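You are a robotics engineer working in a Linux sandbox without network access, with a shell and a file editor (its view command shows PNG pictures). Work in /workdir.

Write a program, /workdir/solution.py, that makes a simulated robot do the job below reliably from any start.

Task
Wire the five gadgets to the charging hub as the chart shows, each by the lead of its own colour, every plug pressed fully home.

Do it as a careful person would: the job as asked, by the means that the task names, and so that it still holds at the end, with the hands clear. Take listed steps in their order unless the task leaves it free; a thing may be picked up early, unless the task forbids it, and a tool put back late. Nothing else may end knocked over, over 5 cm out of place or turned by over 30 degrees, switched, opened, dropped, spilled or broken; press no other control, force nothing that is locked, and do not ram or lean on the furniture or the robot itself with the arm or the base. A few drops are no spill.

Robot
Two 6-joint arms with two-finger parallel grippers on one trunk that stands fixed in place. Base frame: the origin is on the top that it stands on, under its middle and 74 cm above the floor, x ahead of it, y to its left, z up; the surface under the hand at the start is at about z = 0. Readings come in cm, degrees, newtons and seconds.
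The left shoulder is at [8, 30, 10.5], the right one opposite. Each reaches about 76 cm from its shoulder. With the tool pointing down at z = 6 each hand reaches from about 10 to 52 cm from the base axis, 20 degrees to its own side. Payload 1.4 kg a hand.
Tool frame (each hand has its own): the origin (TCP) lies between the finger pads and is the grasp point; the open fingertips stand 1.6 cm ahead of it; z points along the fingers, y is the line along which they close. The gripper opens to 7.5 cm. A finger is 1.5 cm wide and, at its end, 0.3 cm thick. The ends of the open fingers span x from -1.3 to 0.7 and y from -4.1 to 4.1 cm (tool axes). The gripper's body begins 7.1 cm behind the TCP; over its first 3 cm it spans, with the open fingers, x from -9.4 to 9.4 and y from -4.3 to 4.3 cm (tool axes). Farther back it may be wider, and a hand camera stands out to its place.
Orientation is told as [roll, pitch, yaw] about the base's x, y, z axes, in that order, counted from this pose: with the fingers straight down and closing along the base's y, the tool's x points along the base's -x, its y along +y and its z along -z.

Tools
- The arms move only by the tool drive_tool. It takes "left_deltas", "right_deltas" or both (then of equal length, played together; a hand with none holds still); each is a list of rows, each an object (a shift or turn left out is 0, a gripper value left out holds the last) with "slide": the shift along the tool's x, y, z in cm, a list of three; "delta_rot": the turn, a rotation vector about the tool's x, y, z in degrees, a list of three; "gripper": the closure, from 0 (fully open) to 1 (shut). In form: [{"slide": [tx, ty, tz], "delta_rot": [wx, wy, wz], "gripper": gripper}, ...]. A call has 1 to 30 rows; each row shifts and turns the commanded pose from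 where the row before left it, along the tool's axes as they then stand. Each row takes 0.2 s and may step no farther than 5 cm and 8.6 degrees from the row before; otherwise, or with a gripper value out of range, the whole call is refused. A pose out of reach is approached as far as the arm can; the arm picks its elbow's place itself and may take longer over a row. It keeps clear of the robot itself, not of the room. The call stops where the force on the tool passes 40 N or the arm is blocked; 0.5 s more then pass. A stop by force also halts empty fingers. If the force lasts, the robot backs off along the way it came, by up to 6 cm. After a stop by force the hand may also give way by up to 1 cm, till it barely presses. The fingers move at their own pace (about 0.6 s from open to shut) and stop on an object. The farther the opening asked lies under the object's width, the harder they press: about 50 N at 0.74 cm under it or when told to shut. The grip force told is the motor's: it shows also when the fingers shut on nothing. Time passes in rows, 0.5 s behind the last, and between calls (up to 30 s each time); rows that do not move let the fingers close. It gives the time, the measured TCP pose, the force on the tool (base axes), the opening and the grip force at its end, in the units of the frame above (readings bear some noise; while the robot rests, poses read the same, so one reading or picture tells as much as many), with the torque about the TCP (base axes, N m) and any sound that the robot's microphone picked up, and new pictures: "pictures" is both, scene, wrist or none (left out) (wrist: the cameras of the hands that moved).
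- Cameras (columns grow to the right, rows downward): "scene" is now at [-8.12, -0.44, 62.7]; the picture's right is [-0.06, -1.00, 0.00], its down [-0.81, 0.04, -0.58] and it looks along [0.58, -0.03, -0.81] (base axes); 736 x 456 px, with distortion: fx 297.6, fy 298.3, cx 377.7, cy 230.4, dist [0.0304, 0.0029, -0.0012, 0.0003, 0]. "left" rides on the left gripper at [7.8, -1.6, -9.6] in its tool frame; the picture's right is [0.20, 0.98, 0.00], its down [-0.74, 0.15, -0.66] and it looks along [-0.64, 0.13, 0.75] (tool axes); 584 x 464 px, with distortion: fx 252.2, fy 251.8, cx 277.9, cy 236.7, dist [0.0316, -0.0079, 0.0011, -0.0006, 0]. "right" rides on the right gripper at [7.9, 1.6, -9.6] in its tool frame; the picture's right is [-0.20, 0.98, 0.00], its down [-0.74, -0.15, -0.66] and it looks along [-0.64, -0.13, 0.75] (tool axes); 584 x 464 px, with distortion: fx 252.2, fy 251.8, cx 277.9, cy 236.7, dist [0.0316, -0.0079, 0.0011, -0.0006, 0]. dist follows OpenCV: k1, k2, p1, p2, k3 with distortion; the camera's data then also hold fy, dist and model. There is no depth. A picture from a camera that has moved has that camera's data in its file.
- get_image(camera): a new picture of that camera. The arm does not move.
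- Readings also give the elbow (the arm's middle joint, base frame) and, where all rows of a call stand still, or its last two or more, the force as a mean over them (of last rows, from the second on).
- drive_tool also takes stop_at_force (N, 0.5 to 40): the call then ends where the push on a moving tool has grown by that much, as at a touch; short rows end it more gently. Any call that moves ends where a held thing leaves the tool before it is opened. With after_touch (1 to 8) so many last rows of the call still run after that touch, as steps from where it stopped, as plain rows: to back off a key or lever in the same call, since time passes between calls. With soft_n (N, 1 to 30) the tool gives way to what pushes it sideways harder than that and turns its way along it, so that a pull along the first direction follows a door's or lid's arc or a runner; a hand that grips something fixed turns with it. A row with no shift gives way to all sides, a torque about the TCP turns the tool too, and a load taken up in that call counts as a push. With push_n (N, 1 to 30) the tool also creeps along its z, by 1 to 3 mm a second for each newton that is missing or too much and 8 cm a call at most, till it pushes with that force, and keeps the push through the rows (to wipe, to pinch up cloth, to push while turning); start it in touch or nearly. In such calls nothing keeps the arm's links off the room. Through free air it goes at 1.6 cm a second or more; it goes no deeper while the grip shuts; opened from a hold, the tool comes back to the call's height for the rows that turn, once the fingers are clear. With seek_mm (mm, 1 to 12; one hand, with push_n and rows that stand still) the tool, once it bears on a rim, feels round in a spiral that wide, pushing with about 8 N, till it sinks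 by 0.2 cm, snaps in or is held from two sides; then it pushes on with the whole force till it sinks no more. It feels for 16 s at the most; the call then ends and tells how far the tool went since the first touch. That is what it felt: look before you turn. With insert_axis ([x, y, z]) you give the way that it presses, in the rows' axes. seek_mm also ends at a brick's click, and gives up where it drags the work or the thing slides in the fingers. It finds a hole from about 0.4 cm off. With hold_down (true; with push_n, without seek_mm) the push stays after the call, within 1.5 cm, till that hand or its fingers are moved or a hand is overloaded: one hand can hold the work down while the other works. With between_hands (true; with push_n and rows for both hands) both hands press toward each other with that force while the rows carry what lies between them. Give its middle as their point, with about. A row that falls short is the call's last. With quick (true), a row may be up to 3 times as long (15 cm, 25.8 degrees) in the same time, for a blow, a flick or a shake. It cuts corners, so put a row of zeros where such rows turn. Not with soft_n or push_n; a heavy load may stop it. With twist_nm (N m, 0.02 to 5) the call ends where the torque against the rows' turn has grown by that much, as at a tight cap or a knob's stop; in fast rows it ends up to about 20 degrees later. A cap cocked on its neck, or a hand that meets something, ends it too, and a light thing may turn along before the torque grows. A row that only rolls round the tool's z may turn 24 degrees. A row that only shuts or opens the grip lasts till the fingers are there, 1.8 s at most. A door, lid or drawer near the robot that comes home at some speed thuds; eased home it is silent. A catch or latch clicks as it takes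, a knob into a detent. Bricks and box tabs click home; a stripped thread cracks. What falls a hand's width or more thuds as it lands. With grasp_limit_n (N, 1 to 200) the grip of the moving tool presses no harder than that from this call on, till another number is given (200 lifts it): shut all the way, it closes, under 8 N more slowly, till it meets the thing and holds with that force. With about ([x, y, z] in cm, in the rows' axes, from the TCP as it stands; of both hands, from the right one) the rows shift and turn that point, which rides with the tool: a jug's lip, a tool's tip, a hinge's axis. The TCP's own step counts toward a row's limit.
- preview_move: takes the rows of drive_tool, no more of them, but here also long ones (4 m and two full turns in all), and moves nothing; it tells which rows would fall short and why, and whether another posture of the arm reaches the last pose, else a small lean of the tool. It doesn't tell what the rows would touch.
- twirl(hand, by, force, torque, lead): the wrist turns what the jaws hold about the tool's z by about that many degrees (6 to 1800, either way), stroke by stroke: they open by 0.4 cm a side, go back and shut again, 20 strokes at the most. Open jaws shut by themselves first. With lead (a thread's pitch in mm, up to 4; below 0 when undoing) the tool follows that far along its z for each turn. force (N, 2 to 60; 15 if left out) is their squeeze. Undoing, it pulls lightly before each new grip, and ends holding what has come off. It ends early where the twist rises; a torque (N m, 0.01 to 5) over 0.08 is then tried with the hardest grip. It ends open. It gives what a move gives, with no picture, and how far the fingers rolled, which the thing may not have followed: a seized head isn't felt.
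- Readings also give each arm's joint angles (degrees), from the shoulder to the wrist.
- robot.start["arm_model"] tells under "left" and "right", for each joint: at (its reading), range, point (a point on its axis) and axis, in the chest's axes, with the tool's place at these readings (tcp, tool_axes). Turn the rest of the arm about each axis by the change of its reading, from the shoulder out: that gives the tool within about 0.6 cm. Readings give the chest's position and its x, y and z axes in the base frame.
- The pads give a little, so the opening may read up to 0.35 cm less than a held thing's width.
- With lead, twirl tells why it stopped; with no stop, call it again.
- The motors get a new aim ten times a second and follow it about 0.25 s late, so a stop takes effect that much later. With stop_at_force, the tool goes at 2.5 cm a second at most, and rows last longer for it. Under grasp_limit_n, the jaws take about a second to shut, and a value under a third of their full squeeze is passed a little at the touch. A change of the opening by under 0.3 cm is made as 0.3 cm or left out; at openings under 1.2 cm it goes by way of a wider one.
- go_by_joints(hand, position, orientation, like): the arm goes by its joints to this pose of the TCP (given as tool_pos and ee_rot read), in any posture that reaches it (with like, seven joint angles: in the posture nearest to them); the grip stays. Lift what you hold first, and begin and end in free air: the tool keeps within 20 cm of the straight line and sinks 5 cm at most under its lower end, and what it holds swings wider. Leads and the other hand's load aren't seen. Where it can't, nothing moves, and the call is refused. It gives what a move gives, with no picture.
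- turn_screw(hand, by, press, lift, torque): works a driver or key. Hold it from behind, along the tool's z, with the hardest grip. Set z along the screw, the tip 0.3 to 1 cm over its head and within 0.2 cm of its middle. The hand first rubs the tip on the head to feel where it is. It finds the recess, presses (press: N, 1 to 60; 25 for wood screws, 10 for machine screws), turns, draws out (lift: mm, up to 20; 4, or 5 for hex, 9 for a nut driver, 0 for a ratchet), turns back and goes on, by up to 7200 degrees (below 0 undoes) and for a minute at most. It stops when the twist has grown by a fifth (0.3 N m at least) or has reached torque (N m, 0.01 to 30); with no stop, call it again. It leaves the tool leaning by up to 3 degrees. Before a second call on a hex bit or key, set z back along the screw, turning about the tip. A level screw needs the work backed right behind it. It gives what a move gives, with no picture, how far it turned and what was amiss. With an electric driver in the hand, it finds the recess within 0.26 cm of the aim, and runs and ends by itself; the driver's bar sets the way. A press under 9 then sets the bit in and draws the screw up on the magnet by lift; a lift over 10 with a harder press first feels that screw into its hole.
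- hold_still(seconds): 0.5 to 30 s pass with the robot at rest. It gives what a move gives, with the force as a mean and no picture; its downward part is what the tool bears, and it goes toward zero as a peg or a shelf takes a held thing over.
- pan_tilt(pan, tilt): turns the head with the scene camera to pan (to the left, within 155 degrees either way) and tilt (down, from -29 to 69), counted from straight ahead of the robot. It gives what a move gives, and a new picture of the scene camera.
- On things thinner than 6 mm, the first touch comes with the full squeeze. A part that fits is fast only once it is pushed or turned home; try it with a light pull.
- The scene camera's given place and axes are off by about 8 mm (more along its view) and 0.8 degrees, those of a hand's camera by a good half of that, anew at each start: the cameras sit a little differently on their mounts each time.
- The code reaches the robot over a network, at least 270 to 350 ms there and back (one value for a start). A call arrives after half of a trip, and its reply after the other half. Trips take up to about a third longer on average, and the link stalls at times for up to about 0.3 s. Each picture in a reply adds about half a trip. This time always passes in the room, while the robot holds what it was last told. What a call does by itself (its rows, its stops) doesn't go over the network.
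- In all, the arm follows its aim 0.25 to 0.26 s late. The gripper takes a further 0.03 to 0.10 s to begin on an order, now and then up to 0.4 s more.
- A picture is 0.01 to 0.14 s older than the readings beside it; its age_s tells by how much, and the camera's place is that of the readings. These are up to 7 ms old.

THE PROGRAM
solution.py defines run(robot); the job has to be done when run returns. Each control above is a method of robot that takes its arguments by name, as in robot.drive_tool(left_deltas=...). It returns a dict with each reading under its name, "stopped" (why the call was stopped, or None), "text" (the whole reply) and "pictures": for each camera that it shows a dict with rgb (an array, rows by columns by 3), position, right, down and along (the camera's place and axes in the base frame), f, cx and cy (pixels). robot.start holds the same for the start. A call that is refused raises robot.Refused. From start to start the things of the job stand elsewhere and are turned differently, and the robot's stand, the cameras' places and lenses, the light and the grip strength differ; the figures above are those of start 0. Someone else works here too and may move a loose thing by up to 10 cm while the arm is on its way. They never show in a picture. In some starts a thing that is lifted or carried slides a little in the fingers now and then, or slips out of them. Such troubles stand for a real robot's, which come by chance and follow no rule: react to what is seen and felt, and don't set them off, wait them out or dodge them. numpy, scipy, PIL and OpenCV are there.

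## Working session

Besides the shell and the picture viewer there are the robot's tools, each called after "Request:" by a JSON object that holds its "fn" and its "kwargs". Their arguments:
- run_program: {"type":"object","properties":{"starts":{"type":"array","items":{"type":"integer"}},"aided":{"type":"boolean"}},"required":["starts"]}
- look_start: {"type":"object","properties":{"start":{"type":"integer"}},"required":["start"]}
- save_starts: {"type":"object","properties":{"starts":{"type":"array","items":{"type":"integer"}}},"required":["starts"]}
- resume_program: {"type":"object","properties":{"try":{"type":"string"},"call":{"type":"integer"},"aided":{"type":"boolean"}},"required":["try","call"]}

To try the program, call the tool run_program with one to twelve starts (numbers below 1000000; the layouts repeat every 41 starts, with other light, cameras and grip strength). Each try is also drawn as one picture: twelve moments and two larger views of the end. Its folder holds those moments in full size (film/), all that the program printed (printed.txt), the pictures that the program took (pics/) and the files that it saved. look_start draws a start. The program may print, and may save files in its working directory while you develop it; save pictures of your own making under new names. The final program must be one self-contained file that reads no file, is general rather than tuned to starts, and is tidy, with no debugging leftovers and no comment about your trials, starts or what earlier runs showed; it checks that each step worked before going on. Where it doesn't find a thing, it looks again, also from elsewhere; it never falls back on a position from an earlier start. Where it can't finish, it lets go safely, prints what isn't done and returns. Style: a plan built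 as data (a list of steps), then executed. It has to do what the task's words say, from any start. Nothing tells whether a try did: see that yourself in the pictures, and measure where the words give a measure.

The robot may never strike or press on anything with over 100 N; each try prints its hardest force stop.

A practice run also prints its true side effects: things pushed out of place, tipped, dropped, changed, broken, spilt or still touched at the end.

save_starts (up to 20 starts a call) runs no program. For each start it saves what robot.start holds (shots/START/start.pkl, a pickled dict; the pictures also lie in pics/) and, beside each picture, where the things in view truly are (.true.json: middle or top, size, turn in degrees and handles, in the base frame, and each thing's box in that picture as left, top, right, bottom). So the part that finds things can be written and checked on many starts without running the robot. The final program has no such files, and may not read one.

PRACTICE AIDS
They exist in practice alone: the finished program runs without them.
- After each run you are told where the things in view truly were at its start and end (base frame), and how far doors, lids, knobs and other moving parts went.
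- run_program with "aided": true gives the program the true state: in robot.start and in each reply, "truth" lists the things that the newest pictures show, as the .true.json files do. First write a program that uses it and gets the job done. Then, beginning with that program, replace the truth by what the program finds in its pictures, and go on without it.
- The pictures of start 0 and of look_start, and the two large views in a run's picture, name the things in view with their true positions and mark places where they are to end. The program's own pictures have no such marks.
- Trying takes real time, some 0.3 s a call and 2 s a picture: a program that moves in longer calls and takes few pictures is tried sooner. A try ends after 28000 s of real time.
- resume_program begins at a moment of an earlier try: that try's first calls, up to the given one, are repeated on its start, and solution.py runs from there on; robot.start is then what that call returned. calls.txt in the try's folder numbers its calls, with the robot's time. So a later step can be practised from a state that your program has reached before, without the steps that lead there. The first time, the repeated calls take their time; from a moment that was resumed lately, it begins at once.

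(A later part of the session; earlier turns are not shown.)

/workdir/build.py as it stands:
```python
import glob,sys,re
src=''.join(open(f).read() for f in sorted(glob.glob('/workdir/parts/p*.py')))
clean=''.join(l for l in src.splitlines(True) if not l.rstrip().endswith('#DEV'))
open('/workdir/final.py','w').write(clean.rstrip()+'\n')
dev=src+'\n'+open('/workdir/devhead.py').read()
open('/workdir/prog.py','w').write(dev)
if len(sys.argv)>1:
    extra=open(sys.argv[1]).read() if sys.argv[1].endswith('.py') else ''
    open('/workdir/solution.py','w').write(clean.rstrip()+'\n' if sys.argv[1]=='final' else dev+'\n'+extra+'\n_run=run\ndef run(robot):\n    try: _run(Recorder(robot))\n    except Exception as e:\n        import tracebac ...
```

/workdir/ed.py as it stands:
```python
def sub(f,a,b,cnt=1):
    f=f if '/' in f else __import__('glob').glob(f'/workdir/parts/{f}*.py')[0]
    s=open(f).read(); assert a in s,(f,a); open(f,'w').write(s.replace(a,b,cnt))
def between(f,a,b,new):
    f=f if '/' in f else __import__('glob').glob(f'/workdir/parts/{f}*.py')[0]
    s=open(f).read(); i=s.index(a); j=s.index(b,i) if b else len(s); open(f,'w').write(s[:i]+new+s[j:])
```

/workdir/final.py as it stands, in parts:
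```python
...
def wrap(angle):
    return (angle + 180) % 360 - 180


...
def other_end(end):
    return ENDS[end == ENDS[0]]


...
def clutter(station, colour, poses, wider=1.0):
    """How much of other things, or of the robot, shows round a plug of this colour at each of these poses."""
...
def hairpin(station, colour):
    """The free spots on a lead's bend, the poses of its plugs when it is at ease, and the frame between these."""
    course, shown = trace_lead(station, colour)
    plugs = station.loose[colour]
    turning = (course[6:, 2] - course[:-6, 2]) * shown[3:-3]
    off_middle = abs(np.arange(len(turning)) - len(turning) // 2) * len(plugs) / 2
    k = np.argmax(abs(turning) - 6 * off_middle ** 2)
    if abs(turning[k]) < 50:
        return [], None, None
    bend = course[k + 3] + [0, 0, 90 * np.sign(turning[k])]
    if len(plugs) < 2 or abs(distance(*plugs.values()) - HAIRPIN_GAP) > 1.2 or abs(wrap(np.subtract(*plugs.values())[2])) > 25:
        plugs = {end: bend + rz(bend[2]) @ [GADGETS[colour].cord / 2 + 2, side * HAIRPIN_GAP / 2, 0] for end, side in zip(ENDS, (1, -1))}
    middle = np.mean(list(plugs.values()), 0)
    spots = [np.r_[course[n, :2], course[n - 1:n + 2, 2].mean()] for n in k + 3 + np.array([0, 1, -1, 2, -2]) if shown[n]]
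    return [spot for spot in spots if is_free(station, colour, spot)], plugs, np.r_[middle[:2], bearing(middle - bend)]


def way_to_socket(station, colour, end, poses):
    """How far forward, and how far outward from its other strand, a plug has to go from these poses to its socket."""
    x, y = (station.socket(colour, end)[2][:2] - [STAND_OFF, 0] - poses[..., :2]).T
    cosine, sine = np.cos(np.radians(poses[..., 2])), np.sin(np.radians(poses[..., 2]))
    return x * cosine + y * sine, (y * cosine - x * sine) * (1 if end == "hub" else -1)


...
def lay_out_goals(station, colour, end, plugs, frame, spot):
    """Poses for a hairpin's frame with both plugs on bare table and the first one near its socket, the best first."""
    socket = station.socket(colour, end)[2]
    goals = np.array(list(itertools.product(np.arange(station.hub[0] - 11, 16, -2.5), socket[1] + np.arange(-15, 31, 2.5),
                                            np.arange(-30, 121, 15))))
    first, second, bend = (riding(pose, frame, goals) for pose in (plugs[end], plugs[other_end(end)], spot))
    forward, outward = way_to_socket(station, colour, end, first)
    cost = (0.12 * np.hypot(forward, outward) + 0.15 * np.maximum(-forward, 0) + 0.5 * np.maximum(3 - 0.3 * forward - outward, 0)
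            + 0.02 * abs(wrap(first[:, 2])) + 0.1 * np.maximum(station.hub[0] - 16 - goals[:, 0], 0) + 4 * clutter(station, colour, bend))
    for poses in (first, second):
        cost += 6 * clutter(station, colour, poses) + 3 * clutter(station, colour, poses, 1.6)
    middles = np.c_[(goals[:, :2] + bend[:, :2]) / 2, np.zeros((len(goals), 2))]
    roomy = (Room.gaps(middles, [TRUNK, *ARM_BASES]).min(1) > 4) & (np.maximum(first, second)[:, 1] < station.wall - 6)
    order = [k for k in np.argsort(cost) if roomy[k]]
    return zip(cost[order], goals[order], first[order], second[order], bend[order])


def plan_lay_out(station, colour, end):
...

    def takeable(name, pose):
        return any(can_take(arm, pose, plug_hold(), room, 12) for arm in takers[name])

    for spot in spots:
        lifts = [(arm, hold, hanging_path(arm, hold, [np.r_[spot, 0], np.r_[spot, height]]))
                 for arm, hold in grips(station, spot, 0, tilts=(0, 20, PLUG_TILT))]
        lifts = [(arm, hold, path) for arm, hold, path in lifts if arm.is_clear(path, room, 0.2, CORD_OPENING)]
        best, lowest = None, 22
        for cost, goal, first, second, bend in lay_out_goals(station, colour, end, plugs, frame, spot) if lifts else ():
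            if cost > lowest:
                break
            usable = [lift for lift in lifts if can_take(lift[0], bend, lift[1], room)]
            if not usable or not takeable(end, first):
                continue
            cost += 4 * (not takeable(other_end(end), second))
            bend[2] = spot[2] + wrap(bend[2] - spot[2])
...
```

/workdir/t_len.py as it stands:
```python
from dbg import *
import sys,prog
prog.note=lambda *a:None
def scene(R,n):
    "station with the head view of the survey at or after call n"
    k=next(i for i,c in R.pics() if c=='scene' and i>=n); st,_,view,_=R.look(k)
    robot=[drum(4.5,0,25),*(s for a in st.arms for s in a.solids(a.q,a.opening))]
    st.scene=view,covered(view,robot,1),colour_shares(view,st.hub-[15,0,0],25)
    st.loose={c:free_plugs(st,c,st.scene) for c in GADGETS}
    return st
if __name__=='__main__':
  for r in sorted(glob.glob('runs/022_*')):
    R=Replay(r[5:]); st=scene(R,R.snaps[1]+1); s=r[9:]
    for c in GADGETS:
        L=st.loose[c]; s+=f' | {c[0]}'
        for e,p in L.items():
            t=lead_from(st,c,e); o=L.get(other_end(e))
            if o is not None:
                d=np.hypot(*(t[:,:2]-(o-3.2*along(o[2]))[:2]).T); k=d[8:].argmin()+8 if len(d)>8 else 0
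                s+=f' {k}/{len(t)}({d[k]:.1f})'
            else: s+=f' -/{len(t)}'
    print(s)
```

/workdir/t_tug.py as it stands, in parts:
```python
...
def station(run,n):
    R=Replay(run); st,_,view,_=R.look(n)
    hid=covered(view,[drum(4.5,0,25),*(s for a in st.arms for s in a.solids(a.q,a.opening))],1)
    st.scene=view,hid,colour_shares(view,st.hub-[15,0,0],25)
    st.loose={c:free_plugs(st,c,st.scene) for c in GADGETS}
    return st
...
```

```bash
cd /workdir && sed -n 238,300p parts/p8a_leads.py; cat devhead.py; cat ev.py st.py res.sh; cat t_lay.py
```

```text
def pinch(arm, pose, hold, width):
    """Sets the fingertips on the table on either side of something so wide and shuts them."""
    arm.settle(*tool_at(pose, hold, 1.6), within=0.12, step=2.0)
    arm.move(*tool_at(pose, hold, -0.25), push=(0 * UP, FINGER_HEEL), step=0.7)
    if abs(hold[1][2, 1]) > 0.05:  # a leaning hand stands on one finger and has to sink as it closes
        arm.move(*tool_at(pose, hold, -0.6), push=(0 * UP, FINGER_HEEL), opening=width + 0.4, still=3)
    arm.station.second_look = None
    note("down", arm.pose[0] - tool_at(pose, hold)[0], arm.force)  #DEV
    arm.grip(0)
    note("width", arm.opening, width)  #DEV


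def take_plug(station, arm, colour, end, pose, hold):
    """Looks at a lying plug from close by and grips it.  Gives False if it stands on edge between the fingers."""
    shape, other = plug_shape(colour, end), other_end(end)
    arm.travel(arm.model.joints(*tool_at(pose, hold, HOVER)), station.room(), opening=shape.width + 1.5, look=True)
    seen = look_closely(station, arm, colour, shape, pose)
    station.misses.append((colour, pose))
    pinch(arm, seen, hold, shape.width)
    misfit = {name: arm.opening + 0.1 - plug_shape(colour, name).width for name in ENDS}
    if abs(misfit[other]) < 0.12 and (colour, other) not in station.plugged:
        station.misses.pop()
        station.identified[colour] = other, pose
        raise Trouble(f"this is the {colour} plug for the {other}")
    if arm.opening < 0.6 or misfit[end] > 0.2:
        raise Trouble(f"the fingers have not closed on the {colour} plug alone")
    station.misses.pop()
    return misfit[end] > -0.2


def take_cord(station, arm, colour, spot, hold):
    arm.travel(arm.model.joints(*tool_at(spot, hold, HOVER)), station.room(), opening=CORD_OPENING)
    station.misses.append((colour, spot))
    pinch(arm, spot, hold, 0.4)
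    if not 0.05 < arm.opening < 0.35:
        raise Trouble(f"the fingers have not closed on the {colour} cord alone")
    station.misses.pop()


def is_free(station, colour, spot):
    return crowding(station, colour, spot, 0, 0.6) < CROWDED and not was_missed(station, colour, spot)


def grips(station, pose, back, leans=(0,), tilts=(PLUG_TILT, 20, 0)):
    """The arms and holds with which a plug or a cord can be taken, the handiest first."""
    room = station.room(floor=-5)
    for lean, tilt, heading, arm in itertools.product(leans, tilts, (0, 180), station.arms):
        hold = plug_hold(heading, tilt, lean, back)
        if can_take(arm, pose, hold, room, 3):
            yield arm, hold


def set_down(arm, pose, hold, opening):
    arm.move(*tool_at(pose, hold, 0.2), step=1.0)
    arm.grip(opening)
    arm.move(*tool_at(pose, hold, HOVER), step=2.0)


def carry_plug(station, arm, goal):
    position, axes = arm.pose
    lifted = position + max(CARRY + 1.7 - position[2], 0) * UP, axes
import pickle as _pickle, time as _time
_log = None
LIMIT = 620
def note(*a):
    global _log
    if _log is None: _log = open('log.txt', 'w')
    np.set_printoptions(precision=2, suppress=True, linewidth=200)
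    print(*a, file=_log, flush=True)
_init = Trouble.__init__
def _told(s, *a): note('  raise', *a); _init(s, *a)
Trouble.__init__ = _told
_print = print
def print(*a, **k):
    if not str(a[0]).startswith('Could not'): _print(*a, **k)
class Recorder:
    def __init__(s, robot):
        s._r = robot; s.start = robot.start; s.Refused = robot.Refused; s.n = 0; s.f = open('calls.pkl', 'wb'); _pickle.dump(('start', {}, s.start), s.f)
    def __getattr__(s, name):
        def f(**k):
            if s.n > LIMIT: raise RuntimeError('call limit')
            r = getattr(s._r, name)(**k); s.n += 1; _pickle.dump((name, k, r), s.f); s.f.flush()
            t = [l for l in r['text'].split('\n') if not l.startswith(('left_', 'right_', 'chest', 'head', 't:', 'left joints', 'right joints', 'taken')) and 'stops so far' not in l]
            note(f'#{s.n} t={r.get("t")}', name if name != 'drive_tool' else '', *list(r.get('pictures') or {}), *(['##', t] if t else []))
            return r
        return f
_PLAIN = ('hub', 'wall', 'ports', 'gadgets', 'measured', 'plugged', 'snaps', 'pops', 'misses', 'on_top', 'pushes')
def snap(st):
    if not isinstance(st.robot, Recorder): return
    d = {k: getattr(st, k) for k in _PLAIN if hasattr(st, k)}; d['head'] = st.head.errors
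    d['arms'] = [dict(errors=a.model.errors, mount=a.model.mount, told=a.told, lead=a.lead, parked=a.parked) for a in st.arms]
    _pickle.dump(d, open(f'state{st.robot.n}.pkl', 'wb')); note('SNAP', st.robot.n)
def restore(st, path):
    d = _pickle.load(open(path, 'rb'))
    for k in _PLAIN:
        if k in d: setattr(st, k, d[k])
    st.head.errors = d['head']; st.plugged = list(st.plugged)
    for a, e in zip(st.arms, d['arms']):
        a.model.errors, a.model.mount, a.told, a.lead, a.parked = e['errors'], e['mount'], e['told'], e['lead'], e['parked']
    if isinstance(st.robot, Recorder): st.robot.n = int(re.findall(r'state(\d+)', path)[0])
    return st
def resumed(robot, path):
    st = Station.__new__(Station); s0 = robot.start
    first = _pickle.load(open('/workdir/runs/011_start54/calls.pkl', 'rb'))[2]
    class R: start = dict(s0, pictures=first['pictures'])
    Station.__init__(st, R); st.robot = robot; st.reply = s0
    return restore(st, path)
import sys,re,glob
"ev.py run [from to]: only steps and troubles"
r=sorted(glob.glob('/workdir/runs/'+sys.argv[1]))[-1]; n=0
lo,hi=(int(sys.argv[2]),int(sys.argv[3])) if len(sys.argv)>3 else (0,1e9)
for l in open(r+'/log.txt'):
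    m=re.match(r'#(\d+) t=(\S+)',l)
    if m: n=int(m[1])
    if not lo<=n<=hi: continue
    l=re.sub(r'array|np.float64| +(?= )','',l.rstrip()).replace('the ','')
    if m and '##' in l: print(n,'  ',l.split('##')[1][:110])
    elif re.match(r'STEP plug|STEP check|TROUBLE|TUG|RELAY|CARRY|TAKE|AGAIN|  raise',l): print(n,l[:110])
import sys,re,glob,pickle,numpy as np
for r in sorted(glob.glob('runs/'+sys.argv[1]+'_*')):
    hub=None; out={}
    for l in open(r+'/log.txt'):
        l=l.rstrip()
        if l.startswith('hub ['): hub=[float(x) for x in re.findall(r'-?\d+\.?\d*',l)[:2]]
        m=re.match(r'(TAKE|RELAY|TUG) (\w+) (\w+) \[([^\]]*)\]',l)
        if m:
            p=[float(x) for x in m[4].split()]
            arm='L' if 'left' in l else 'R'
            out.setdefault(m[2],[]).append(f"{ {'TAKE':'T','RELAY':'rel','TUG':'tug'}[m[1]]}{m[3][0]}{arm}({p[0]:.0f},{p[1]-hub[1]:.0f},{p[2]:.0f})"); cur=m[2]
        if 'snap' in l and 'heard' in l: out[cur].append('*')
    print(r[5:],hub)
    for c,v in out.items(): print('   ',c[0],' '.join(v)[:170])
#!/bin/bash
# res.sh run call [code]: solution.py that goes on from a saved state
cat > /workdir/x.py <<EOT
def run(robot):
    station = resumed(robot, '/workdir/runs/$1/state$2.pkl')
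    ${3:-survey_plugs(station); print(wire(station))}
EOT
cd /workdir && python3 build.py x.py && python3 -c "import prog"
from t_len import *
import time
ims=[]
for a in sys.argv[1:]:
    r,n=(a+':0').split(':')[:2]; R=Replay(f'022_start{r}' if '_' not in r else r)
    if not int(n):
        cur=0
        for l in open(R.run+'/log.txt'):
            if m:=re.match(r'#(\d+)',l): cur=int(m[1])
            if l.startswith('STEP plug'): n=cur; break
    st=scene(R,int(n)); view=st.scene[0]; print(a,n,st.hub)
    K=2; im=cv2.resize(view.rgb[...,::-1],None,fx=K,fy=K,interpolation=cv2.INTER_CUBIC)
    def px(p): return tuple(((view.project(np.r_[p[:2],.2])+.5)*K).astype(int))
    for c in GADGETS:
        if (c,'gadget') in st.plugged: continue
        t0=time.time(); pose=st.loose[c].get('gadget'); room=st.room(floor=-5)
        handy=pose is not None and any(can_take(arm,pose,plug_hold(),room,4) for arm in arms_for_socket(st,c,'gadget'))
        s=f"  {c:6s} {None if pose is None else (pose-[0,st.hub[1],0]).round()} handy {int(handy)} draped {int(is_draped(st,c))}"
        if pose is not None: s+=f" crowd {crowding(st,c,pose,BY_HANDLE,2):.1f} kink {int(would_kink(st,c,'gadget',pose))} cross {int(is_crossed(st,c))}"
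        if not(handy and lies_well(st,c,'gadget')):
            plan=plan_lay_out(st,c,'gadget')
            if plan:
                P,cost=st.predicted; s+=f" LAY {plan[0].hand} {(P['gadget']-[0,st.hub[1],0]).round()} {cost:.1f}"
                col={'red':(0,0,255),'blue':(255,0,0),'green':(0,160,0),'yellow':(0,255,255),'white':(255,255,255)}[c]
                for p in P.values(): cv2.line(im,px(p),px(p-3*along(p[2])),col,3); cv2.line(im,px(p-3*along(p[2])),px(plan[4]),col,1)
                cv2.circle(im,px(plan[2]),4,(0,0,0),-1)
            else: s+=f" NO PLAN {len(hairpin(st,c)[0])}"
        print(s,f'{time.time()-t0:.0f}s',flush=True)
    im=im[100*K:380*K,130*K:630*K].copy(); cv2.putText(im,a,(5,20),0,.7,(0,0,255),2); ims.append(im)
mont(ims,'v/a.png',2,.9)
```

```bash
cd /workdir && cat > e1.py <<'EOF'
from ed import *
sub('p8a',"""    bend = course[k + 3] + [0, 0, 90 * np.sign(turning[k])]
""","""    bend = np.r_[course[k + 3, :2], wrap(course[k + 3, 2] + 90 * np.sign(turning[k]))]
""")
sub('p8a',"""    middle = np.mean(list(plugs.values()), 0)
""","""    middle = np.mean(list(plugs.values()), 0)
""")
sub('p8a',"""            + 0.02 * abs(wrap(first[:, 2])) + 0.1 * np.maximum(station.hub[0] - 16 - goals[:, 0], 0) + 4 * clutter(station, colour, bend))
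""","""            + 0.02 * abs(wrap(first[:, 2])) + 0.1 * np.maximum(station.hub[0] - 16 - goals[:, 0], 0)
            + 0.05 * np.hypot(*way_to_socket(station, colour, other_end(end), second))
            + 0.3 * np.maximum(station.hub[1] - 48 - bend[:, 1], 0) + 4 * clutter(station, colour, bend))
""")
sub('p8a',"best, lowest = None, 22","best, lowest = None, 24")
EOF
python3 e1.py && sed -i 's/LIMIT = 620/LIMIT = 900/' devhead.py && sed -i "s/TUG|RELAY|CARRY/TUG|LAY|STRETCH|DRAW OFF|RELAY|CARRY/" ev.py && python3 build.py dev && timeout 550 python3 t_lay.py 147 149 150 157 158 161
```

```text
147 114 [47.27 -5.42  0.  ]
  red    [ 12.  25. 126.] handy 0 draped 0 crowd 0.1 kink 0 cross 1 LAY left [35. 29. 44.] 3.0 1s
  blue   [32. 19. 89.] handy 1 draped 0 crowd 0.1 kink 0 cross 1 LAY left [36. 24.  1.] 2.0 2s
  white  [ 20.  -3. 113.] handy 1 draped 0 crowd 0.1 kink 0 cross 1 LAY right [ 36. -24.  69.] 3.7 2s
  yellow [ 24. -26.  71.] handy 0 draped 0 crowd 0.1 kink 0 cross 1 LAY right [ 35. -28.  45.] 3.8 1s
  green  [34. -8. 72.] handy 1 draped 0 crowd 0.2 kink 0 cross 1 LAY right [ 35. -39.  37.] 3.8 2s
149 97 [47.11 14.58  0.  ]
  red    None handy 0 draped 0 LAY left [28. 19. 60.] 4.6 1s
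  blue   [ 33.  28. 123.] handy 0 draped 0 crowd 0.3 kink 0 cross 0 LAY left [38. 35. 53.] 7.2 1s
  white  [35. -7. 75.] handy 1 draped 0 crowd 0.1 kink 0 cross 1 LAY left [24. -9.  4.] 3.5 2s
  yellow [ 12. -11. 120.] handy 1 draped 0 crowd 0.1 kink 0 cross 1 LAY right [35.  0. 51.] 11.0 3s
  green  [ 32. -15.  92.] handy 1 draped 0 crowd 0.1 kink 1 cross 0 LAY right [ 38. -22.  62.] 7.3 2s
150 68 [47.38  4.61  0.  ]
  red    [ 36.  41. 121.] handy 0 draped 0 crowd 0.1 kink 0 cross 0 LAY left [38. 38. 51.] 18.0 2s
  blue   [36. 22. 71.] handy 1 draped 0 crowd 0.1 kink 0 cross 0 2s
  white  [38.  5. 84.] handy 1 draped 0 crowd 0.1 kink 1 cross 0 LAY right [ 27. -16.   9.] 2.7 1s
  yellow [ 23. -21. 102.] handy 1 draped 0 crowd 0.1 kink 0 cross 1 LAY right [28. -1. 57.] 8.2 2s
  green  [ 36. -15.  74.] handy 1 draped 0 crowd 0.1 kink 0 cross 1 LAY right [ 36. -25.  64.] 7.8 2s
157 107 [47.3   4.53  0.  ]
  red    [36. 36. 64.] handy 1 draped 0 crowd 0.1 kink 0 cross 1 LAY right [36. 30. 47.] 3.0 2s
  blue   [23. 25. 92.] handy 0 draped 0 crowd 0.7 kink 0 cross 1 LAY left [ 36.  18. -10.] 1.2 1s
  white  [ 24.   6. 102.] handy 1 draped 0 crowd 0.1 kink 0 cross 0 2s
  yellow [ 19. -19. 101.] handy 1 draped 0 crowd 0.1 kink 0 cross 0 2s
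  green  [38. -3. 66.] handy 1 draped 0 crowd 0.1 kink 0 cross 0 2s
158 94 [47.24 -5.4   0.  ]
  red    [20. 35. 87.] handy 0 draped 0 crowd 0.1 kink 0 cross 0 LAY left [38. 36. 45.] 4.1 1s
  blue   [33. 31. 82.] handy 1 draped 0 crowd 0.2 kink 1 cross 0 LAY right [ 36.  11. 103.] 3.0 1s
  white  [32.  4. 81.] handy 1 draped 0 crowd 0.1 kink 0 cross 0 2s
  yellow [ 23. -23.  67.] handy 1 draped 0 crowd 0.1 kink 0 cross 0 2s
  green  [ 35. -11.  76.] handy 1 draped 0 crowd 0.1 kink 0 cross 0 2s
161 91 [47.35 44.63  0.  ]
  red    [14. 30. 73.] handy 1 draped 0 crowd 0.1 kink 0 cross 0 2s
  blue   [32. 26. 88.] handy 1 draped 0 crowd 0.2 kink 0 cross 0 2s
  white  [ 36.  -3. 103.] handy 0 draped 0 crowd 0.1 kink 0 cross 0 LAY left [38.  3. 67.] 7.3 1s
  yellow [ 27. -29.  69.] handy 0 draped 0 crowd 0.6 kink 0 cross 1 LAY right [ 36. -34.  -1.] 7.8 1s
  green  [ 37. -17.  55.] handy 1 draped 0 crowd 0.1 kink 0 cross 1 LAY left [ 36. -38.  -7.] 2.1 2s
```

Request:
{"fn": "run_program", "kwargs": {"starts": [146,147,149,150,152,154,155,157,158,161,162,163], "aided": true}}

```text
start 146: the program ran to its end; ended at 2089 s after 830 calls; force stops 0; side effects: none; picture: runs/025_start146/film.png
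truly, at the start (base frame, cm): red lead middle [27.4, 30.6, 0.2]; blue lead middle [19.2, 20.0, 0.2]; blue wide plug middle [17.3, 30.0, 0.5], turned -2.0 degrees; blue small plug middle [21.7, 29.7, 0.5], turned -2.0 degrees; white lead middle [22.9, -11.7, 0.2]; white wide plug middle [18.8, -3.0, 0.5], turned 13.0 degrees; white small plug middle [23.2, -2.1, 0.5], turned 13.0 degrees; yellow lead middle [28.6, -32.5, 0.2]; yellow wide plug middle [20.8, -20.8, 0.5], turned 25.0 degrees; yellow small plug middle [24.8, -19.0, 0.6], turned 25.0 degrees; green lead middle [39.7, -11.0, 4.8]; green wide plug middle [32.8, -0.4, 0.5], turned 18.0 degrees; green small plug middle [37.0, 0.8, 0.5], turned 18.0 degrees; pocket radio middle [44.0, 32.0, 4.3], turned -79.0 degrees; mosquito trap middle [46.9, -34.2, 6.8], turned -88.0 degrees; emergency lantern middle [46.2, -22.1, 7.5], turned -87.0 degrees
truly, at the end (base frame, cm): red lead middle [38.0, 14.8, 1.3]; red wide plug middle [42.0, 4.5, 2.8], turned -90.0 degrees; red small plug middle [44.2, 32.0, 2.8], turned -90.0 degrees; blue lead middle [33.3, 15.1, 1.5]; blue wide plug middle [42.0, 11.7, 2.7], turned -90.0 degrees; blue small plug middle [41.5, 20.4, 2.8], turned -88.0 degrees; white lead middle [35.1, -7.9, 2.0]; white wide plug middle [41.9, -2.6, 2.9], turned 88.0 degrees; white small plug middle [43.5, -12.1, 2.8], turned 88.0 degrees; yellow lead middle [30.5, -7.0, 1.0]; yellow wide plug middle [42.0, 8.1, 2.8], turned -89.0 degrees; yellow small plug middle [42.0, -21.9, 2.8], turned -91.0 degrees; green lead middle [20.4, -3.4, 0.6]; green wide plug middle [42.0, 0.9, 2.8], turned -88.0 degrees; green small plug middle [19.9, -18.9, 0.8], turned -176.0 degrees
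Not done: plug the green lead into the mosquito trap

start 147: the program ran to its end; ended at 1093 s after 414 calls; force stops 0; side effects: none; picture: runs/025_start147/film.png
truly, at the start (base frame, cm): red lead middle [19.0, 6.6, 0.2]; red wide plug middle [9.2, 16.0, 0.5], turned 37.0 degrees; red small plug middle [12.7, 18.7, 0.6], turned 37.0 degrees; blue lead middle [29.6, 2.9, 0.2]; blue wide plug middle [27.5, 12.8, 0.5], turned -1.0 degrees; blue small plug middle [31.9, 12.6, 0.5], turned -1.0 degrees; white lead middle [23.0, -19.1, 0.2]; white wide plug middle [16.9, -11.2, 0.5], turned 27.0 degrees; white small plug middle [20.7, -9.3, 0.5], turned 23.0 degrees; yellow lead middle [16.0, -43.8, 0.3]; yellow wide plug middle [19.0, -29.5, 0.5], turned -23.0 degrees; yellow small plug middle [23.7, -32.5, 0.6], turned -18.0 degrees; green lead middle [25.2, -27.8, 0.3]; green wide plug middle [29.0, -13.2, 0.5], turned -24.0 degrees; green small plug middle [33.1, -15.0, 0.5], turned -22.0 degrees; wifi router middle [42.8, -19.8, 7.3], turned -91.0 degrees
truly, at the end (base frame, cm): red lead middle [34.0, 8.7, 1.8]; red wide plug middle [42.0, -5.5, 2.9], turned -90.0 degrees; red small plug middle [44.2, 22.0, 2.8], turned -90.0 degrees; blue lead middle [33.2, 5.4, 1.6]; blue wide plug middle [42.0, 1.7, 2.9], turned -91.0 degrees; blue small plug middle [41.5, 10.5, 2.8], turned -89.0 degrees; white lead middle [33.2, -18.0, 1.7]; white wide plug middle [42.0, -12.7, 2.9], turned -90.0 degrees; white small plug middle [43.4, -21.9, 2.8], turned -89.0 degrees; yellow lead middle [30.7, -17.0, 1.2]; yellow wide plug middle [42.0, -1.9, 2.8], turned -89.0 degrees; yellow small plug middle [41.9, -32.3, 2.8], turned -90.0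 degrees; green lead middle [30.1, -26.7, 1.0]; green wide plug middle [42.0, -9.1, 2.8], turned -90.0 degrees; green small plug middle [41.2, -44.7, 2.8], turned -92.0 degrees
All five gadgets are wired to the hub.

start 149: the program ran to its end; ended at 1173 s after 445 calls; force stops 0; side effects: none; picture: runs/025_start149/film.png
truly, at the start (base frame, cm): red lead middle [19.7, 26.5, 0.2]; blue lead middle [34.9, 31.1, 0.2]; blue wide plug middle [30.5, 38.7, 0.5], turned 39.0 degrees; blue small plug middle [34.0, 41.3, 0.5], turned 39.0 degrees; white lead middle [26.2, 0.5, 0.3]; white wide plug middle [30.2, 7.5, 0.5], turned -13.0 degrees; white small plug middle [34.5, 6.3, 0.5], turned -13.0 degrees; yellow lead middle [20.1, -8.7, 0.2]; yellow wide plug middle [12.2, 2.9, 0.5], turned 26.0 degrees; yellow small plug middle [16.1, 4.8, 0.6], turned 26.0 degrees; green lead middle [29.8, -16.3, 0.2]; green wide plug middle [27.9, -1.4, 0.5], turned -1.0 degrees; green small plug middle [32.3, -1.6, 0.5], turned -1.0 degrees; battery pack middle [41.8, 29.0, 6.9], turned -60.0 degrees; mosquito trap middle [45.3, -24.4, 6.8], turned -91.0 degrees; emergency lantern middle [44.6, -14.1, 7.5], turned -89.0 degrees
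truly, at the end (base frame, cm): red lead middle [36.2, 29.0, 1.8]; red wide plug middle [42.0, 14.6, 2.9], turned -94.0 degrees; red small plug middle [44.2, 42.3, 2.8], turned -90.0 degrees; blue lead middle [33.7, 24.1, 1.6]; blue wide plug middle [42.0, 21.7, 2.8], turned -90.0 degrees; blue small plug middle [41.5, 30.4, 2.9], turned -89.0 degrees; white lead middle [33.9, 3.8, 1.3]; white wide plug middle [42.0, 7.3, 2.8], turned -90.0 degrees; white small plug middle [43.5, -2.3, 2.8], turned -90.0 degrees; yellow lead middle [32.1, 7.6, 1.6]; yellow wide plug middle [42.0, 18.2, 2.9], turned -94.0 degrees; yellow small plug middle [41.2, -12.1, 2.8], turned -105.0 degrees; green lead middle [30.0, -6.7, 1.4]; green wide plug middle [42.0, 10.9, 2.8], turned -89.0 degrees; green small plug middle [41.2, -24.3, 2.8], turned -91.0 degrees
All five gadgets are wired to the hub.

start 150: the program ran to its end; ended at 1410 s after 539 calls; force stops 0; side effects: none; picture: runs/025_start150/film.png
truly, at the start (base frame, cm): red lead middle [31.8, 32.4, 0.2]; red wide plug middle [32.7, 42.1, 0.5], turned 32.0 degrees; red small plug middle [36.5, 44.5, 0.6], turned 32.0 degrees; blue lead middle [30.2, 16.8, 0.2]; blue wide plug middle [30.9, 26.9, 0.5], turned -17.0 degrees; blue small plug middle [35.1, 25.5, 0.5], turned -17.0 degrees; white lead middle [35.8, -1.8, 0.2]; white wide plug middle [33.6, 8.1, 0.5], turned 0.0 degrees; white small plug middle [38.0, 8.0, 0.5], turned 0.0 degrees; yellow lead middle [24.3, -31.2, 0.4]; yellow wide plug middle [18.7, -18.3, 0.5], turned 15.0 degrees; yellow small plug middle [23.0, -17.2, 0.6], turned 14.0 degrees; green lead middle [28.1, -24.6, 0.3]; green wide plug middle [31.4, -10.1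, 0.5], turned -21.0 degrees; green small plug middle [35.5, -11.6, 0.5], turned -21.0 degrees; pocket radio middle [44.1, 33.7, 4.3], turned -99.0 degrees
truly, at the end (base frame, cm): red lead middle [35.4, 19.3, 1.4]; red wide plug middle [41.9, 4.6, 2.8], turned -92.0 degrees; red small plug middle [44.2, 33.5, 2.8], turned -90.0 degrees; blue lead middle [33.2, 16.2, 1.6]; blue wide plug middle [42.0, 11.7, 2.8], turned -91.0 degrees; blue small plug middle [41.5, 21.2, 2.8], turned -89.0 degrees; white lead middle [33.3, -7.9, 1.2]; white wide plug middle [42.0, -2.7, 2.7], turned -90.0 degrees; white small plug middle [43.5, -11.4, 2.8], turned -91.0 degrees; yellow lead middle [38.1, 2.0, 2.0]; yellow wide plug middle [42.0, 8.1, 2.7], turned 89.0 degrees; yellow small plug middle [40.9, -17.8, 2.8], turned -119.0 degrees; green lead middle [35.1, -14.9, 2.1]; green wide plug middle [42.0, 0.9, 2.8], turned -91.0 degrees; green small plug middle [40.9, -34.3, 2.7], turned -95.0 degrees
All five gadgets are wired to the hub.

start 152: the program ran to its end; ended at 1519 s after 562 calls; force stops 0; side effects: none; picture: runs/025_start152/film.png
truly, at the start (base frame, cm): red lead middle [25.9, 33.9, 0.2]; red wide plug middle [22.2, 45.7, 0.5], turned 28.0 degrees; red small plug middle [26.0, 47.8, 0.6], turned 28.0 degrees; blue lead middle [37.1, 46.9, 0.2]; blue wide plug middle [40.9, 56.2, 0.5], turned -35.0 degrees; blue small plug middle [44.4, 53.6, 0.5], turned -35.0 degrees; white lead middle [26.3, 11.7, 0.2]; white wide plug middle [27.0, 21.7, 0.5], turned -16.0 degrees; white small plug middle [31.2, 20.4, 0.5], turned -16.0 degrees; yellow lead middle [11.4, -1.8, 0.2]; yellow wide plug middle [10.6, 12.2, 0.5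], turned -6.0 degrees; yellow small plug middle [15.0, 11.8, 0.6], turned -6.0 degrees; green lead middle [31.6, -10.7, 0.2]; green wide plug middle [30.5, 4.4, 0.5], turned -4.0 degrees; green small plug middle [34.9, 3.9, 0.5], turned -4.0 degrees; towel middle [36.1, -39.3, 1.3], its own corners [[26.4, -27.3, 0.9], [22.1, -47.6, 0.9], [48.7, -50.3, 0.5], [46.6, -27.3, 0.4]], 46% lying open
truly, at the end (base frame, cm): red lead middle [38.9, 33.4, 1.2]; red wide plug middle [42.0, 24.5, 2.9], turned -91.0 degrees; red small plug middle [44.2, 50.1, 2.8], turned -89.0 degrees; blue lead middle [32.9, 36.0, 1.7]; blue wide plug middle [42.0, 31.7, 2.9], turned -90.0 degrees; blue small plug middle [41.5, 40.5, 2.8], turned -88.0 degrees; white lead middle [33.2, 12.4, 1.7]; white wide plug middle [42.0, 17.3, 2.9], turned -90.0 degrees; white small plug middle [43.5, 8.8, 2.8], turned -90.0 degrees; yellow lead middle [30.8, 12.4, 1.4]; yellow wide plug middle [42.0, 28.1, 2.9], turned -90.0 degrees; yellow small plug middle [42.0, -2.8, 2.8], turned -90.0 degrees; green lead middle [29.7, 4.7, 1.0]; green wide plug middle [42.0, 20.9, 2.8], turned -89.0 degrees; green small plug middle [41.2, -12.2, 2.8], turned -92.0 degrees
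All five gadgets are wired to the hub.

start 154: the program ran to its end; ended at 1010 s after 391 calls; force stops 0; side effects: none; picture: runs/025_start154/film.png
truly, at the start (base frame, cm): red lead middle [23.1, 30.3, 0.2]; blue lead middle [31.4, 17.0, 0.2]; blue wide plug middle [27.9, 25.0, 0.5], turned 1.0 degrees; blue small plug middle [32.3, 24.9, 0.5], turned 1.0 degrees; white lead middle [39.3, 3.0, 0.2]; white wide plug middle [33.7, 11.3, 0.5], turned 24.0 degrees; white small plug middle [37.8, 13.0, 0.5], turned 24.0 degrees; yellow lead middle [27.9, -30.2, 0.2]; yellow wide plug middle [20.4, -18.3, 0.5], turned 23.0 degrees; yellow small plug middle [24.5, -16.6, 0.6], turned 23.0 degrees; green lead middle [23.6, -24.2, 0.5]; green wide plug middle [29.9, -10.8, 0.5], turned -35.0 degrees; green small plug middle [33.4, -13.4, 0.5], turned -35.0 degrees; pocket radio middle [43.3, 34.7, 4.3], turned -80.0 degrees; emergency lantern middle [47.3, -22.0, 7.5], turned -91.0 degrees; battery pack middle [46.5, 21.7, 6.9], turned -80.0 degrees
truly, at the end (base frame, cm): red lead middle [35.8, 17.2, 1.9]; red wide plug middle [42.0, 4.5, 2.9], turned -90.0 degrees; red small plug middle [44.2, 34.7, 2.8], turned -90.0 degrees; blue lead middle [35.8, 13.9, 1.8]; blue wide plug middle [42.0, 11.7, 2.8], turned -91.0 degrees; blue small plug middle [41.4, 21.5, 2.7], turned -82.0 degrees; white lead middle [33.0, -4.3, 0.8]; white wide plug middle [42.0, -2.7, 2.8], turned -90.0 degrees; white small plug middle [41.5, 0.3, 0.5], turned -50.0 degrees; yellow lead middle [30.6, -7.1, 1.4]; yellow wide plug middle [42.0, 8.1, 2.9], turned -90.0 degrees; yellow small plug middle [41.9, -22.1, 2.9], turned -91.0 degrees; green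 lead middle [29.7, -16.2, 1.2]; green wide plug middle [42.0, 0.9, 2.8], turned -89.0 degrees; green small plug middle [41.2, -34.2, 2.8], turned -96.0 degrees
Not done: plug the white lead into the wifi router

start 155: the program ran to its end; ended at 2366 s after 901 calls; force stops 0; side effects: none; picture: runs/025_start155/film.png
truly, at the start (base frame, cm): red lead middle [21.3, 26.1, 0.2]; blue lead middle [33.1, 26.2, 0.2]; blue wide plug middle [35.7, 36.0, 0.5], turned -27.0 degrees; blue small plug middle [39.5, 33.9, 0.5], turned -27.0 degrees; white lead middle [15.8, -0.6, 0.2]; white wide plug middle [19.1, 8.9, 0.5], turned -31.0 degrees; white small plug middle [22.8, 6.5, 0.5], turned -31.0 degrees; yellow lead middle [29.5, -19.4, 0.2]; yellow wide plug middle [32.6, -9.0, 0.5], turned 22.0 degrees; yellow small plug middle [36.7, -7.3, 0.6], turned 22.0 degrees; green lead middle [46.3, -25.4, 3.7]; green wide plug middle [35.4, -16.9, 0.5], turned 32.0 degrees; green small plug middle [39.1, -14.7, 0.5], turned 32.0 degrees; pocket radio middle [46.6, 33.2, 4.3], turned -94.0 degrees; battery pack middle [47.1, 21.4, 6.9], turned -91.0 degrees; emergency lantern middle [45.8, -24.7, 7.5], turned -97.0 degrees
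truly, at the end (base frame, cm): red lead middle [27.1, 26.8, 0.7]; red wide plug middle [15.1, 38.7, 0.5], turned 18.0 degrees; red small plug middle [44.2, 33.2, 2.8], turned -90.0 degrees; blue lead middle [33.2, 16.2, 1.5]; blue wide plug middle [42.0, 11.7, 2.8], turned -90.0 degrees; blue small plug middle [41.5, 21.4, 2.8], turned -88.0 degrees; white lead middle [33.3, -8.3, 1.3]; white wide plug middle [42.0, -2.7, 2.8], turned -90.0 degrees; white small plug middle [43.4, -12.8, 2.8], turned -91.0 degrees; yellow lead middle [28.7, -3.7, 0.7]; yellow wide plug middle [42.0, 8.1, 2.8], turned -90.0 degrees; yellow small plug middle [35.7, -22.3, 0.6], turned -96.0 degrees; green lead middle [30.5, -17.9, 1.3]; green wide plug middle [42.0, 0.9, 2.8], turned -89.0 degrees; green small plug middle [41.2, -35.6, 2.8], turned -90.0 degrees; mosquito trap middle [47.1, -35.5, 6.8], turned -90.0 degrees
CRASH RuntimeError('call limit')

start 157: the program ran to its end; ended at 1038 s after 393 calls; force stops 0; side effects: none; picture: runs/025_start157/film.png
truly, at the start (base frame, cm): red lead middle [27.7, 28.4, 0.6]; red wide plug middle [31.3, 41.3, 0.5], turned -24.0 degrees; red small plug middle [35.3, 39.5, 0.6], turned -24.0 degrees; blue lead middle [27.2, 19.2, 0.2]; blue wide plug middle [22.9, 28.4, 0.5], turned 13.0 degrees; blue small plug middle [27.2, 29.2, 0.5], turned 13.0 degrees; white lead middle [24.6, -0.5, 0.2]; white wide plug middle [20.0, 8.5, 0.5], turned 15.0 degrees; white small plug middle [24.3, 9.5, 0.5], turned 15.0 degrees; yellow lead middle [20.2, -29.2, 0.2]; yellow wide plug middle [14.8, -16.3, 0.5], turned 14.0 degrees; yellow small plug middle [19.0, -15.2, 0.6], turned 14.0 degrees; green lead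 middle [29.1, -12.2, 0.2]; green wide plug middle [33.0, 2.4, 0.5], turned -23.0 degrees; green small plug middle [37.0, 0.5, 0.5], turned -23.0 degrees; battery pack middle [40.6, 20.9, 6.9], turned -66.0 degrees
truly, at the end (base frame, cm): red lead middle [35.7, 19.5, 1.5]; red wide plug middle [42.0, 4.5, 2.8], turned -91.0 degrees; red small plug middle [44.2, 33.4, 2.8], turned -89.0 degrees; blue lead middle [33.1, 15.8, 1.5]; blue wide plug middle [42.0, 11.7, 2.8], turned -90.0 degrees; blue small plug middle [41.5, 20.6, 2.8], turned -89.0 degrees; white lead middle [33.3, -8.2, 1.5]; white wide plug middle [42.0, -2.7, 2.8], turned -90.0 degrees; white small plug middle [43.5, -12.3, 2.8], turned -90.0 degrees; yellow lead middle [30.9, -8.3, 1.6]; yellow wide plug middle [42.0, 8.1, 2.9], turned -90.0 degrees; yellow small plug middle [41.9, -23.7, 2.8], turned -90.0 degrees; green lead middle [30.5, -17.2, 1.0]; green wide plug middle [42.0, 0.9, 2.8], turned -89.0 degrees; green small plug middle [41.2, -35.4, 2.8], turned -91.0 degrees
All five gadgets are wired to the hub.

start 158: the program ran to its end; ended at 1132 s after 411 calls; force stops 0; side effects: none; picture: runs/025_start158/film.png
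truly, at the start (base frame, cm): red lead middle [17.4, 14.5, 0.2]; red wide plug middle [15.2, 27.9, 0.5], turned 0.0 degrees; red small plug middle [19.6, 27.9, 0.6], turned 0.0 degrees; blue lead middle [29.3, 14.8, 0.2]; blue wide plug middle [28.0, 24.8, 0.5], turned -5.0 degrees; blue small plug middle [32.4, 24.3, 0.5], turned -5.0 degrees; white lead middle [27.8, -12.4, 0.2]; white wide plug middle [27.5, -2.4, 0.5], turned -8.0 degrees; white small plug middle [31.8, -3.2, 0.5], turned -8.0 degrees; yellow lead middle [14.9, -41.3, 0.2]; yellow wide plug middle [18.2, -27.6, 0.5], turned -22.0 degrees; yellow small plug middle [22.3, -29.3, 0.6], turned -22.0 degrees; green lead middle [28.4, -31.0, 0.2]; green wide plug middle [30.6, -16.1, 0.5], turned -17.0 degrees; green small plug middle [34.8, -17.5, 0.5], turned -17.0 degrees; wifi router middle [42.9, -20.4, 7.3], turned -98.0 degrees
truly, at the end (base frame, cm): red lead middle [33.3, 9.9, 2.5]; red wide plug middle [42.0, -5.5, 2.9], turned -90.0 degrees; red small plug middle [44.2, 24.3, 2.8], turned -90.0 degrees; blue lead middle [33.1, 5.6, 1.4]; blue wide plug middle [42.0, 1.7, 2.8], turned -90.0 degrees; blue small plug middle [41.5, 10.1, 2.8], turned -87.0 degrees; white lead middle [33.3, -18.1, 1.6]; white wide plug middle [42.0, -12.7, 2.8], turned -90.0 degrees; white small plug middle [43.5, -21.7, 2.8], turned -89.0 degrees; yellow lead middle [30.7, -17.5, 1.4]; yellow wide plug middle [42.0, -1.9, 2.8], turned -89.0 degrees; yellow small plug middle [41.9, -32.8, 2.8], turned -90.0 degrees; green lead middle [31.3, -27.0, 1.0]; green wide plug middle [41.9, -9.2, 2.8], turned -87.0 degrees; green small plug middle [41.2, -44.5, 2.8], turned -91.0 degrees
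All five gadgets are wired to the hub.

start 161: the program ran to its end; ended at 1194 s after 447 calls; force stops 0; side effects: none; picture: runs/025_start161/film.png
truly, at the start (base frame, cm): red lead middle [8.3, 60.6, 0.2]; red wide plug middle [9.8, 74.1, 0.5], turned -16.0 degrees; red small plug middle [14.0, 72.9, 0.6], turned -16.0 degrees; blue lead middle [29.9, 59.3, 0.2]; blue wide plug middle [27.6, 69.1, 0.5], turned 0.0 degrees; blue small plug middle [32.0, 69.0, 0.5], turned 0.0 degrees; white lead middle [30.9, 31.4, 0.2]; white wide plug middle [31.8, 39.1, 0.5], turned 14.0 degrees; white small plug middle [36.0, 40.0, 0.5], turned 14.0 degrees; yellow lead middle [19.6, 2.5, 0.3]; yellow wide plug middle [22.7, 16.5, 0.5], turned -20.0 degrees; yellow small plug middle [26.2, 14.6, 0.6], turned -24.0 degrees; green lead middle [26.8, 14.4, 0.2]; green wide plug middle [31.8, 28.7, 0.5], turned -28.0 degrees; green small plug middle [35.6, 26.4, 0.5], turned -28.0 degrees; wifi router middle [42.6, 28.4, 7.3], turned -92.0 degrees
truly, at the end (base frame, cm): red lead middle [34.9, 59.2, 1.9]; red wide plug middle [42.0, 44.5, 2.9], turned -90.0 degrees; red small plug middle [44.2, 73.3, 2.8], turned -89.0 degrees; blue lead middle [33.2, 55.1, 1.6]; blue wide plug middle [42.0, 51.7, 2.8], turned -91.0 degrees; blue small plug middle [41.5, 60.4, 2.8], turned -87.0 degrees; white lead middle [37.9, 37.8, 2.0]; white wide plug middle [42.0, 37.3, 2.9], turned -90.0 degrees; white small plug middle [43.5, 28.1, 2.8], turned -91.0 degrees; yellow lead middle [30.5, 33.0, 1.1]; yellow wide plug middle [42.0, 48.1, 2.8], turned -88.0 degrees; yellow small plug middle [42.0, 17.8, 2.8], turned -90.0 degrees; green lead middle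 [30.6, 22.0, 0.9]; green wide plug middle [42.0, 40.8, 2.8], turned -88.0 degrees; green small plug middle [41.2, 4.2, 2.8], turned -92.0 degrees
All five gadgets are wired to the hub.

start 162: the program ran to its end; ended at 1179 s after 450 calls; force stops 0; side effects: none; picture: runs/025_start162/film.png
truly, at the start (base frame, cm): red lead middle [23.1, 16.7, 0.2]; red wide plug middle [21.4, 29.8, 0.5], turned 5.0 degrees; red small plug middle [25.8, 30.2, 0.6], turned 5.0 degrees; blue lead middle [34.5, 20.5, 0.2]; blue wide plug middle [31.5, 30.1, 0.5], turned 5.0 degrees; blue small plug middle [35.9, 30.3, 0.5], turned 5.0 degrees; white lead middle [28.5, -4.6, 0.2]; white wide plug middle [26.6, 5.3, 0.5], turned -2.0 degrees; white small plug middle [31.0, 5.1, 0.5], turned -2.0 degrees; yellow lead middle [32.9, -35.9, 0.2]; yellow wide plug middle [32.0, -21.9, 0.5], turned -5.0 degrees; yellow small plug middle [36.4, -22.3, 0.6], turned -5.0 degrees; green lead middle [32.3, -27.1, 0.3]; green wide plug middle [27.8, -14.5, 0.5], turned 37.0 degrees; green small plug middle [31.4, -11.9, 0.5], turned 37.0 degrees; pocket radio middle [42.7, 28.1, 4.3], turned -77.0 degrees
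truly, at the end (base frame, cm): red lead middle [34.1, 14.2, 2.2]; red wide plug middle [42.0, -0.5, 2.8], turned -91.0 degrees; red small plug middle [44.1, 27.9, 2.8], turned -89.0 degrees; blue lead middle [35.2, 7.5, 1.8]; blue wide plug middle [42.0, 6.7, 2.8], turned -90.0 degrees; blue small plug middle [41.5, 16.4, 2.8], turned -89.0 degrees; white lead middle [35.8, -3.8, 2.3]; white wide plug middle [42.0, -7.6, 2.8], turned -94.0 degrees; white small plug middle [42.7, -12.7, 2.8], turned -129.0 degrees; yellow lead middle [31.0, -13.0, 1.0]; yellow wide plug middle [42.0, 3.1, 2.8], turned -89.0 degrees; yellow small plug middle [41.9, -29.1, 2.8], turned -91.0 degrees; green lead middle [33.7, -14.6, 1.5]; green wide plug middle [42.0, -4.0, 2.8], turned -93.0 degrees; green small plug middle [40.5, -37.5, 2.8], turned -105.0 degrees
All five gadgets are wired to the hub.

start 163: the program ran to its end; ended at 1338 s after 494 calls; force stops 0; side effects: none; picture: runs/025_start163/film.png
truly, at the start (base frame, cm): red lead middle [24.9, 13.1, 0.2]; red wide plug middle [22.4, 26.0, 0.5], turned -32.0 degrees; red small plug middle [26.1, 23.7, 0.6], turned -32.0 degrees; blue lead middle [32.6, 22.5, 0.2]; blue wide plug middle [29.7, 32.2, 0.5], turned 4.0 degrees; blue small plug middle [34.1, 32.4, 0.5], turned 4.0 degrees; white lead middle [25.4, 1.4, 0.2]; white wide plug middle [17.6, 7.9, 0.5], turned 37.0 degrees; white small plug middle [21.2, 10.5, 0.5], turned 37.0 degrees; yellow lead middle [21.2, -18.6, 0.2]; yellow wide plug middle [17.6, -5.0, 0.5], turned 6.0 degrees; yellow small plug middle [21.9, -4.5, 0.6], turned 6.0 degrees; green lead middle [34.6, -14.3, 0.2]; green wide plug middle [37.9, -1.1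, 0.5], turned -8.0 degrees; green small plug middle [42.2, -1.9, 0.5], turned -8.0 degrees; pocket radio middle [43.3, 32.3, 4.3], turned -116.0 degrees
truly, at the end (base frame, cm): red lead middle [36.3, 14.6, 1.7]; red wide plug middle [42.0, 4.5, 2.9], turned -91.0 degrees; red small plug middle [44.2, 33.0, 2.8], turned -90.0 degrees; blue lead middle [33.1, 15.0, 1.6]; blue wide plug middle [42.0, 11.7, 2.8], turned -92.0 degrees; blue small plug middle [41.5, 19.8, 2.8], turned -89.0 degrees; white lead middle [33.3, -8.0, 1.6]; white wide plug middle [42.0, -2.7, 2.8], turned -90.0 degrees; white small plug middle [43.5, -11.8, 2.8], turned -90.0 degrees; yellow lead middle [30.4, -7.5, 1.4]; yellow wide plug middle [41.9, 8.0, 2.8], turned -85.0 degrees; yellow small plug middle [41.8, -22.9, 2.8], turned -94.0 degrees; green lead middle [31.1, -15.9, 1.0]; green wide plug middle [42.0, 0.9, 2.8], turned -89.0 degrees; green small plug middle [41.2, -35.3, 2.8], turned -91.0 degrees
All five gadgets are wired to the hub.
```

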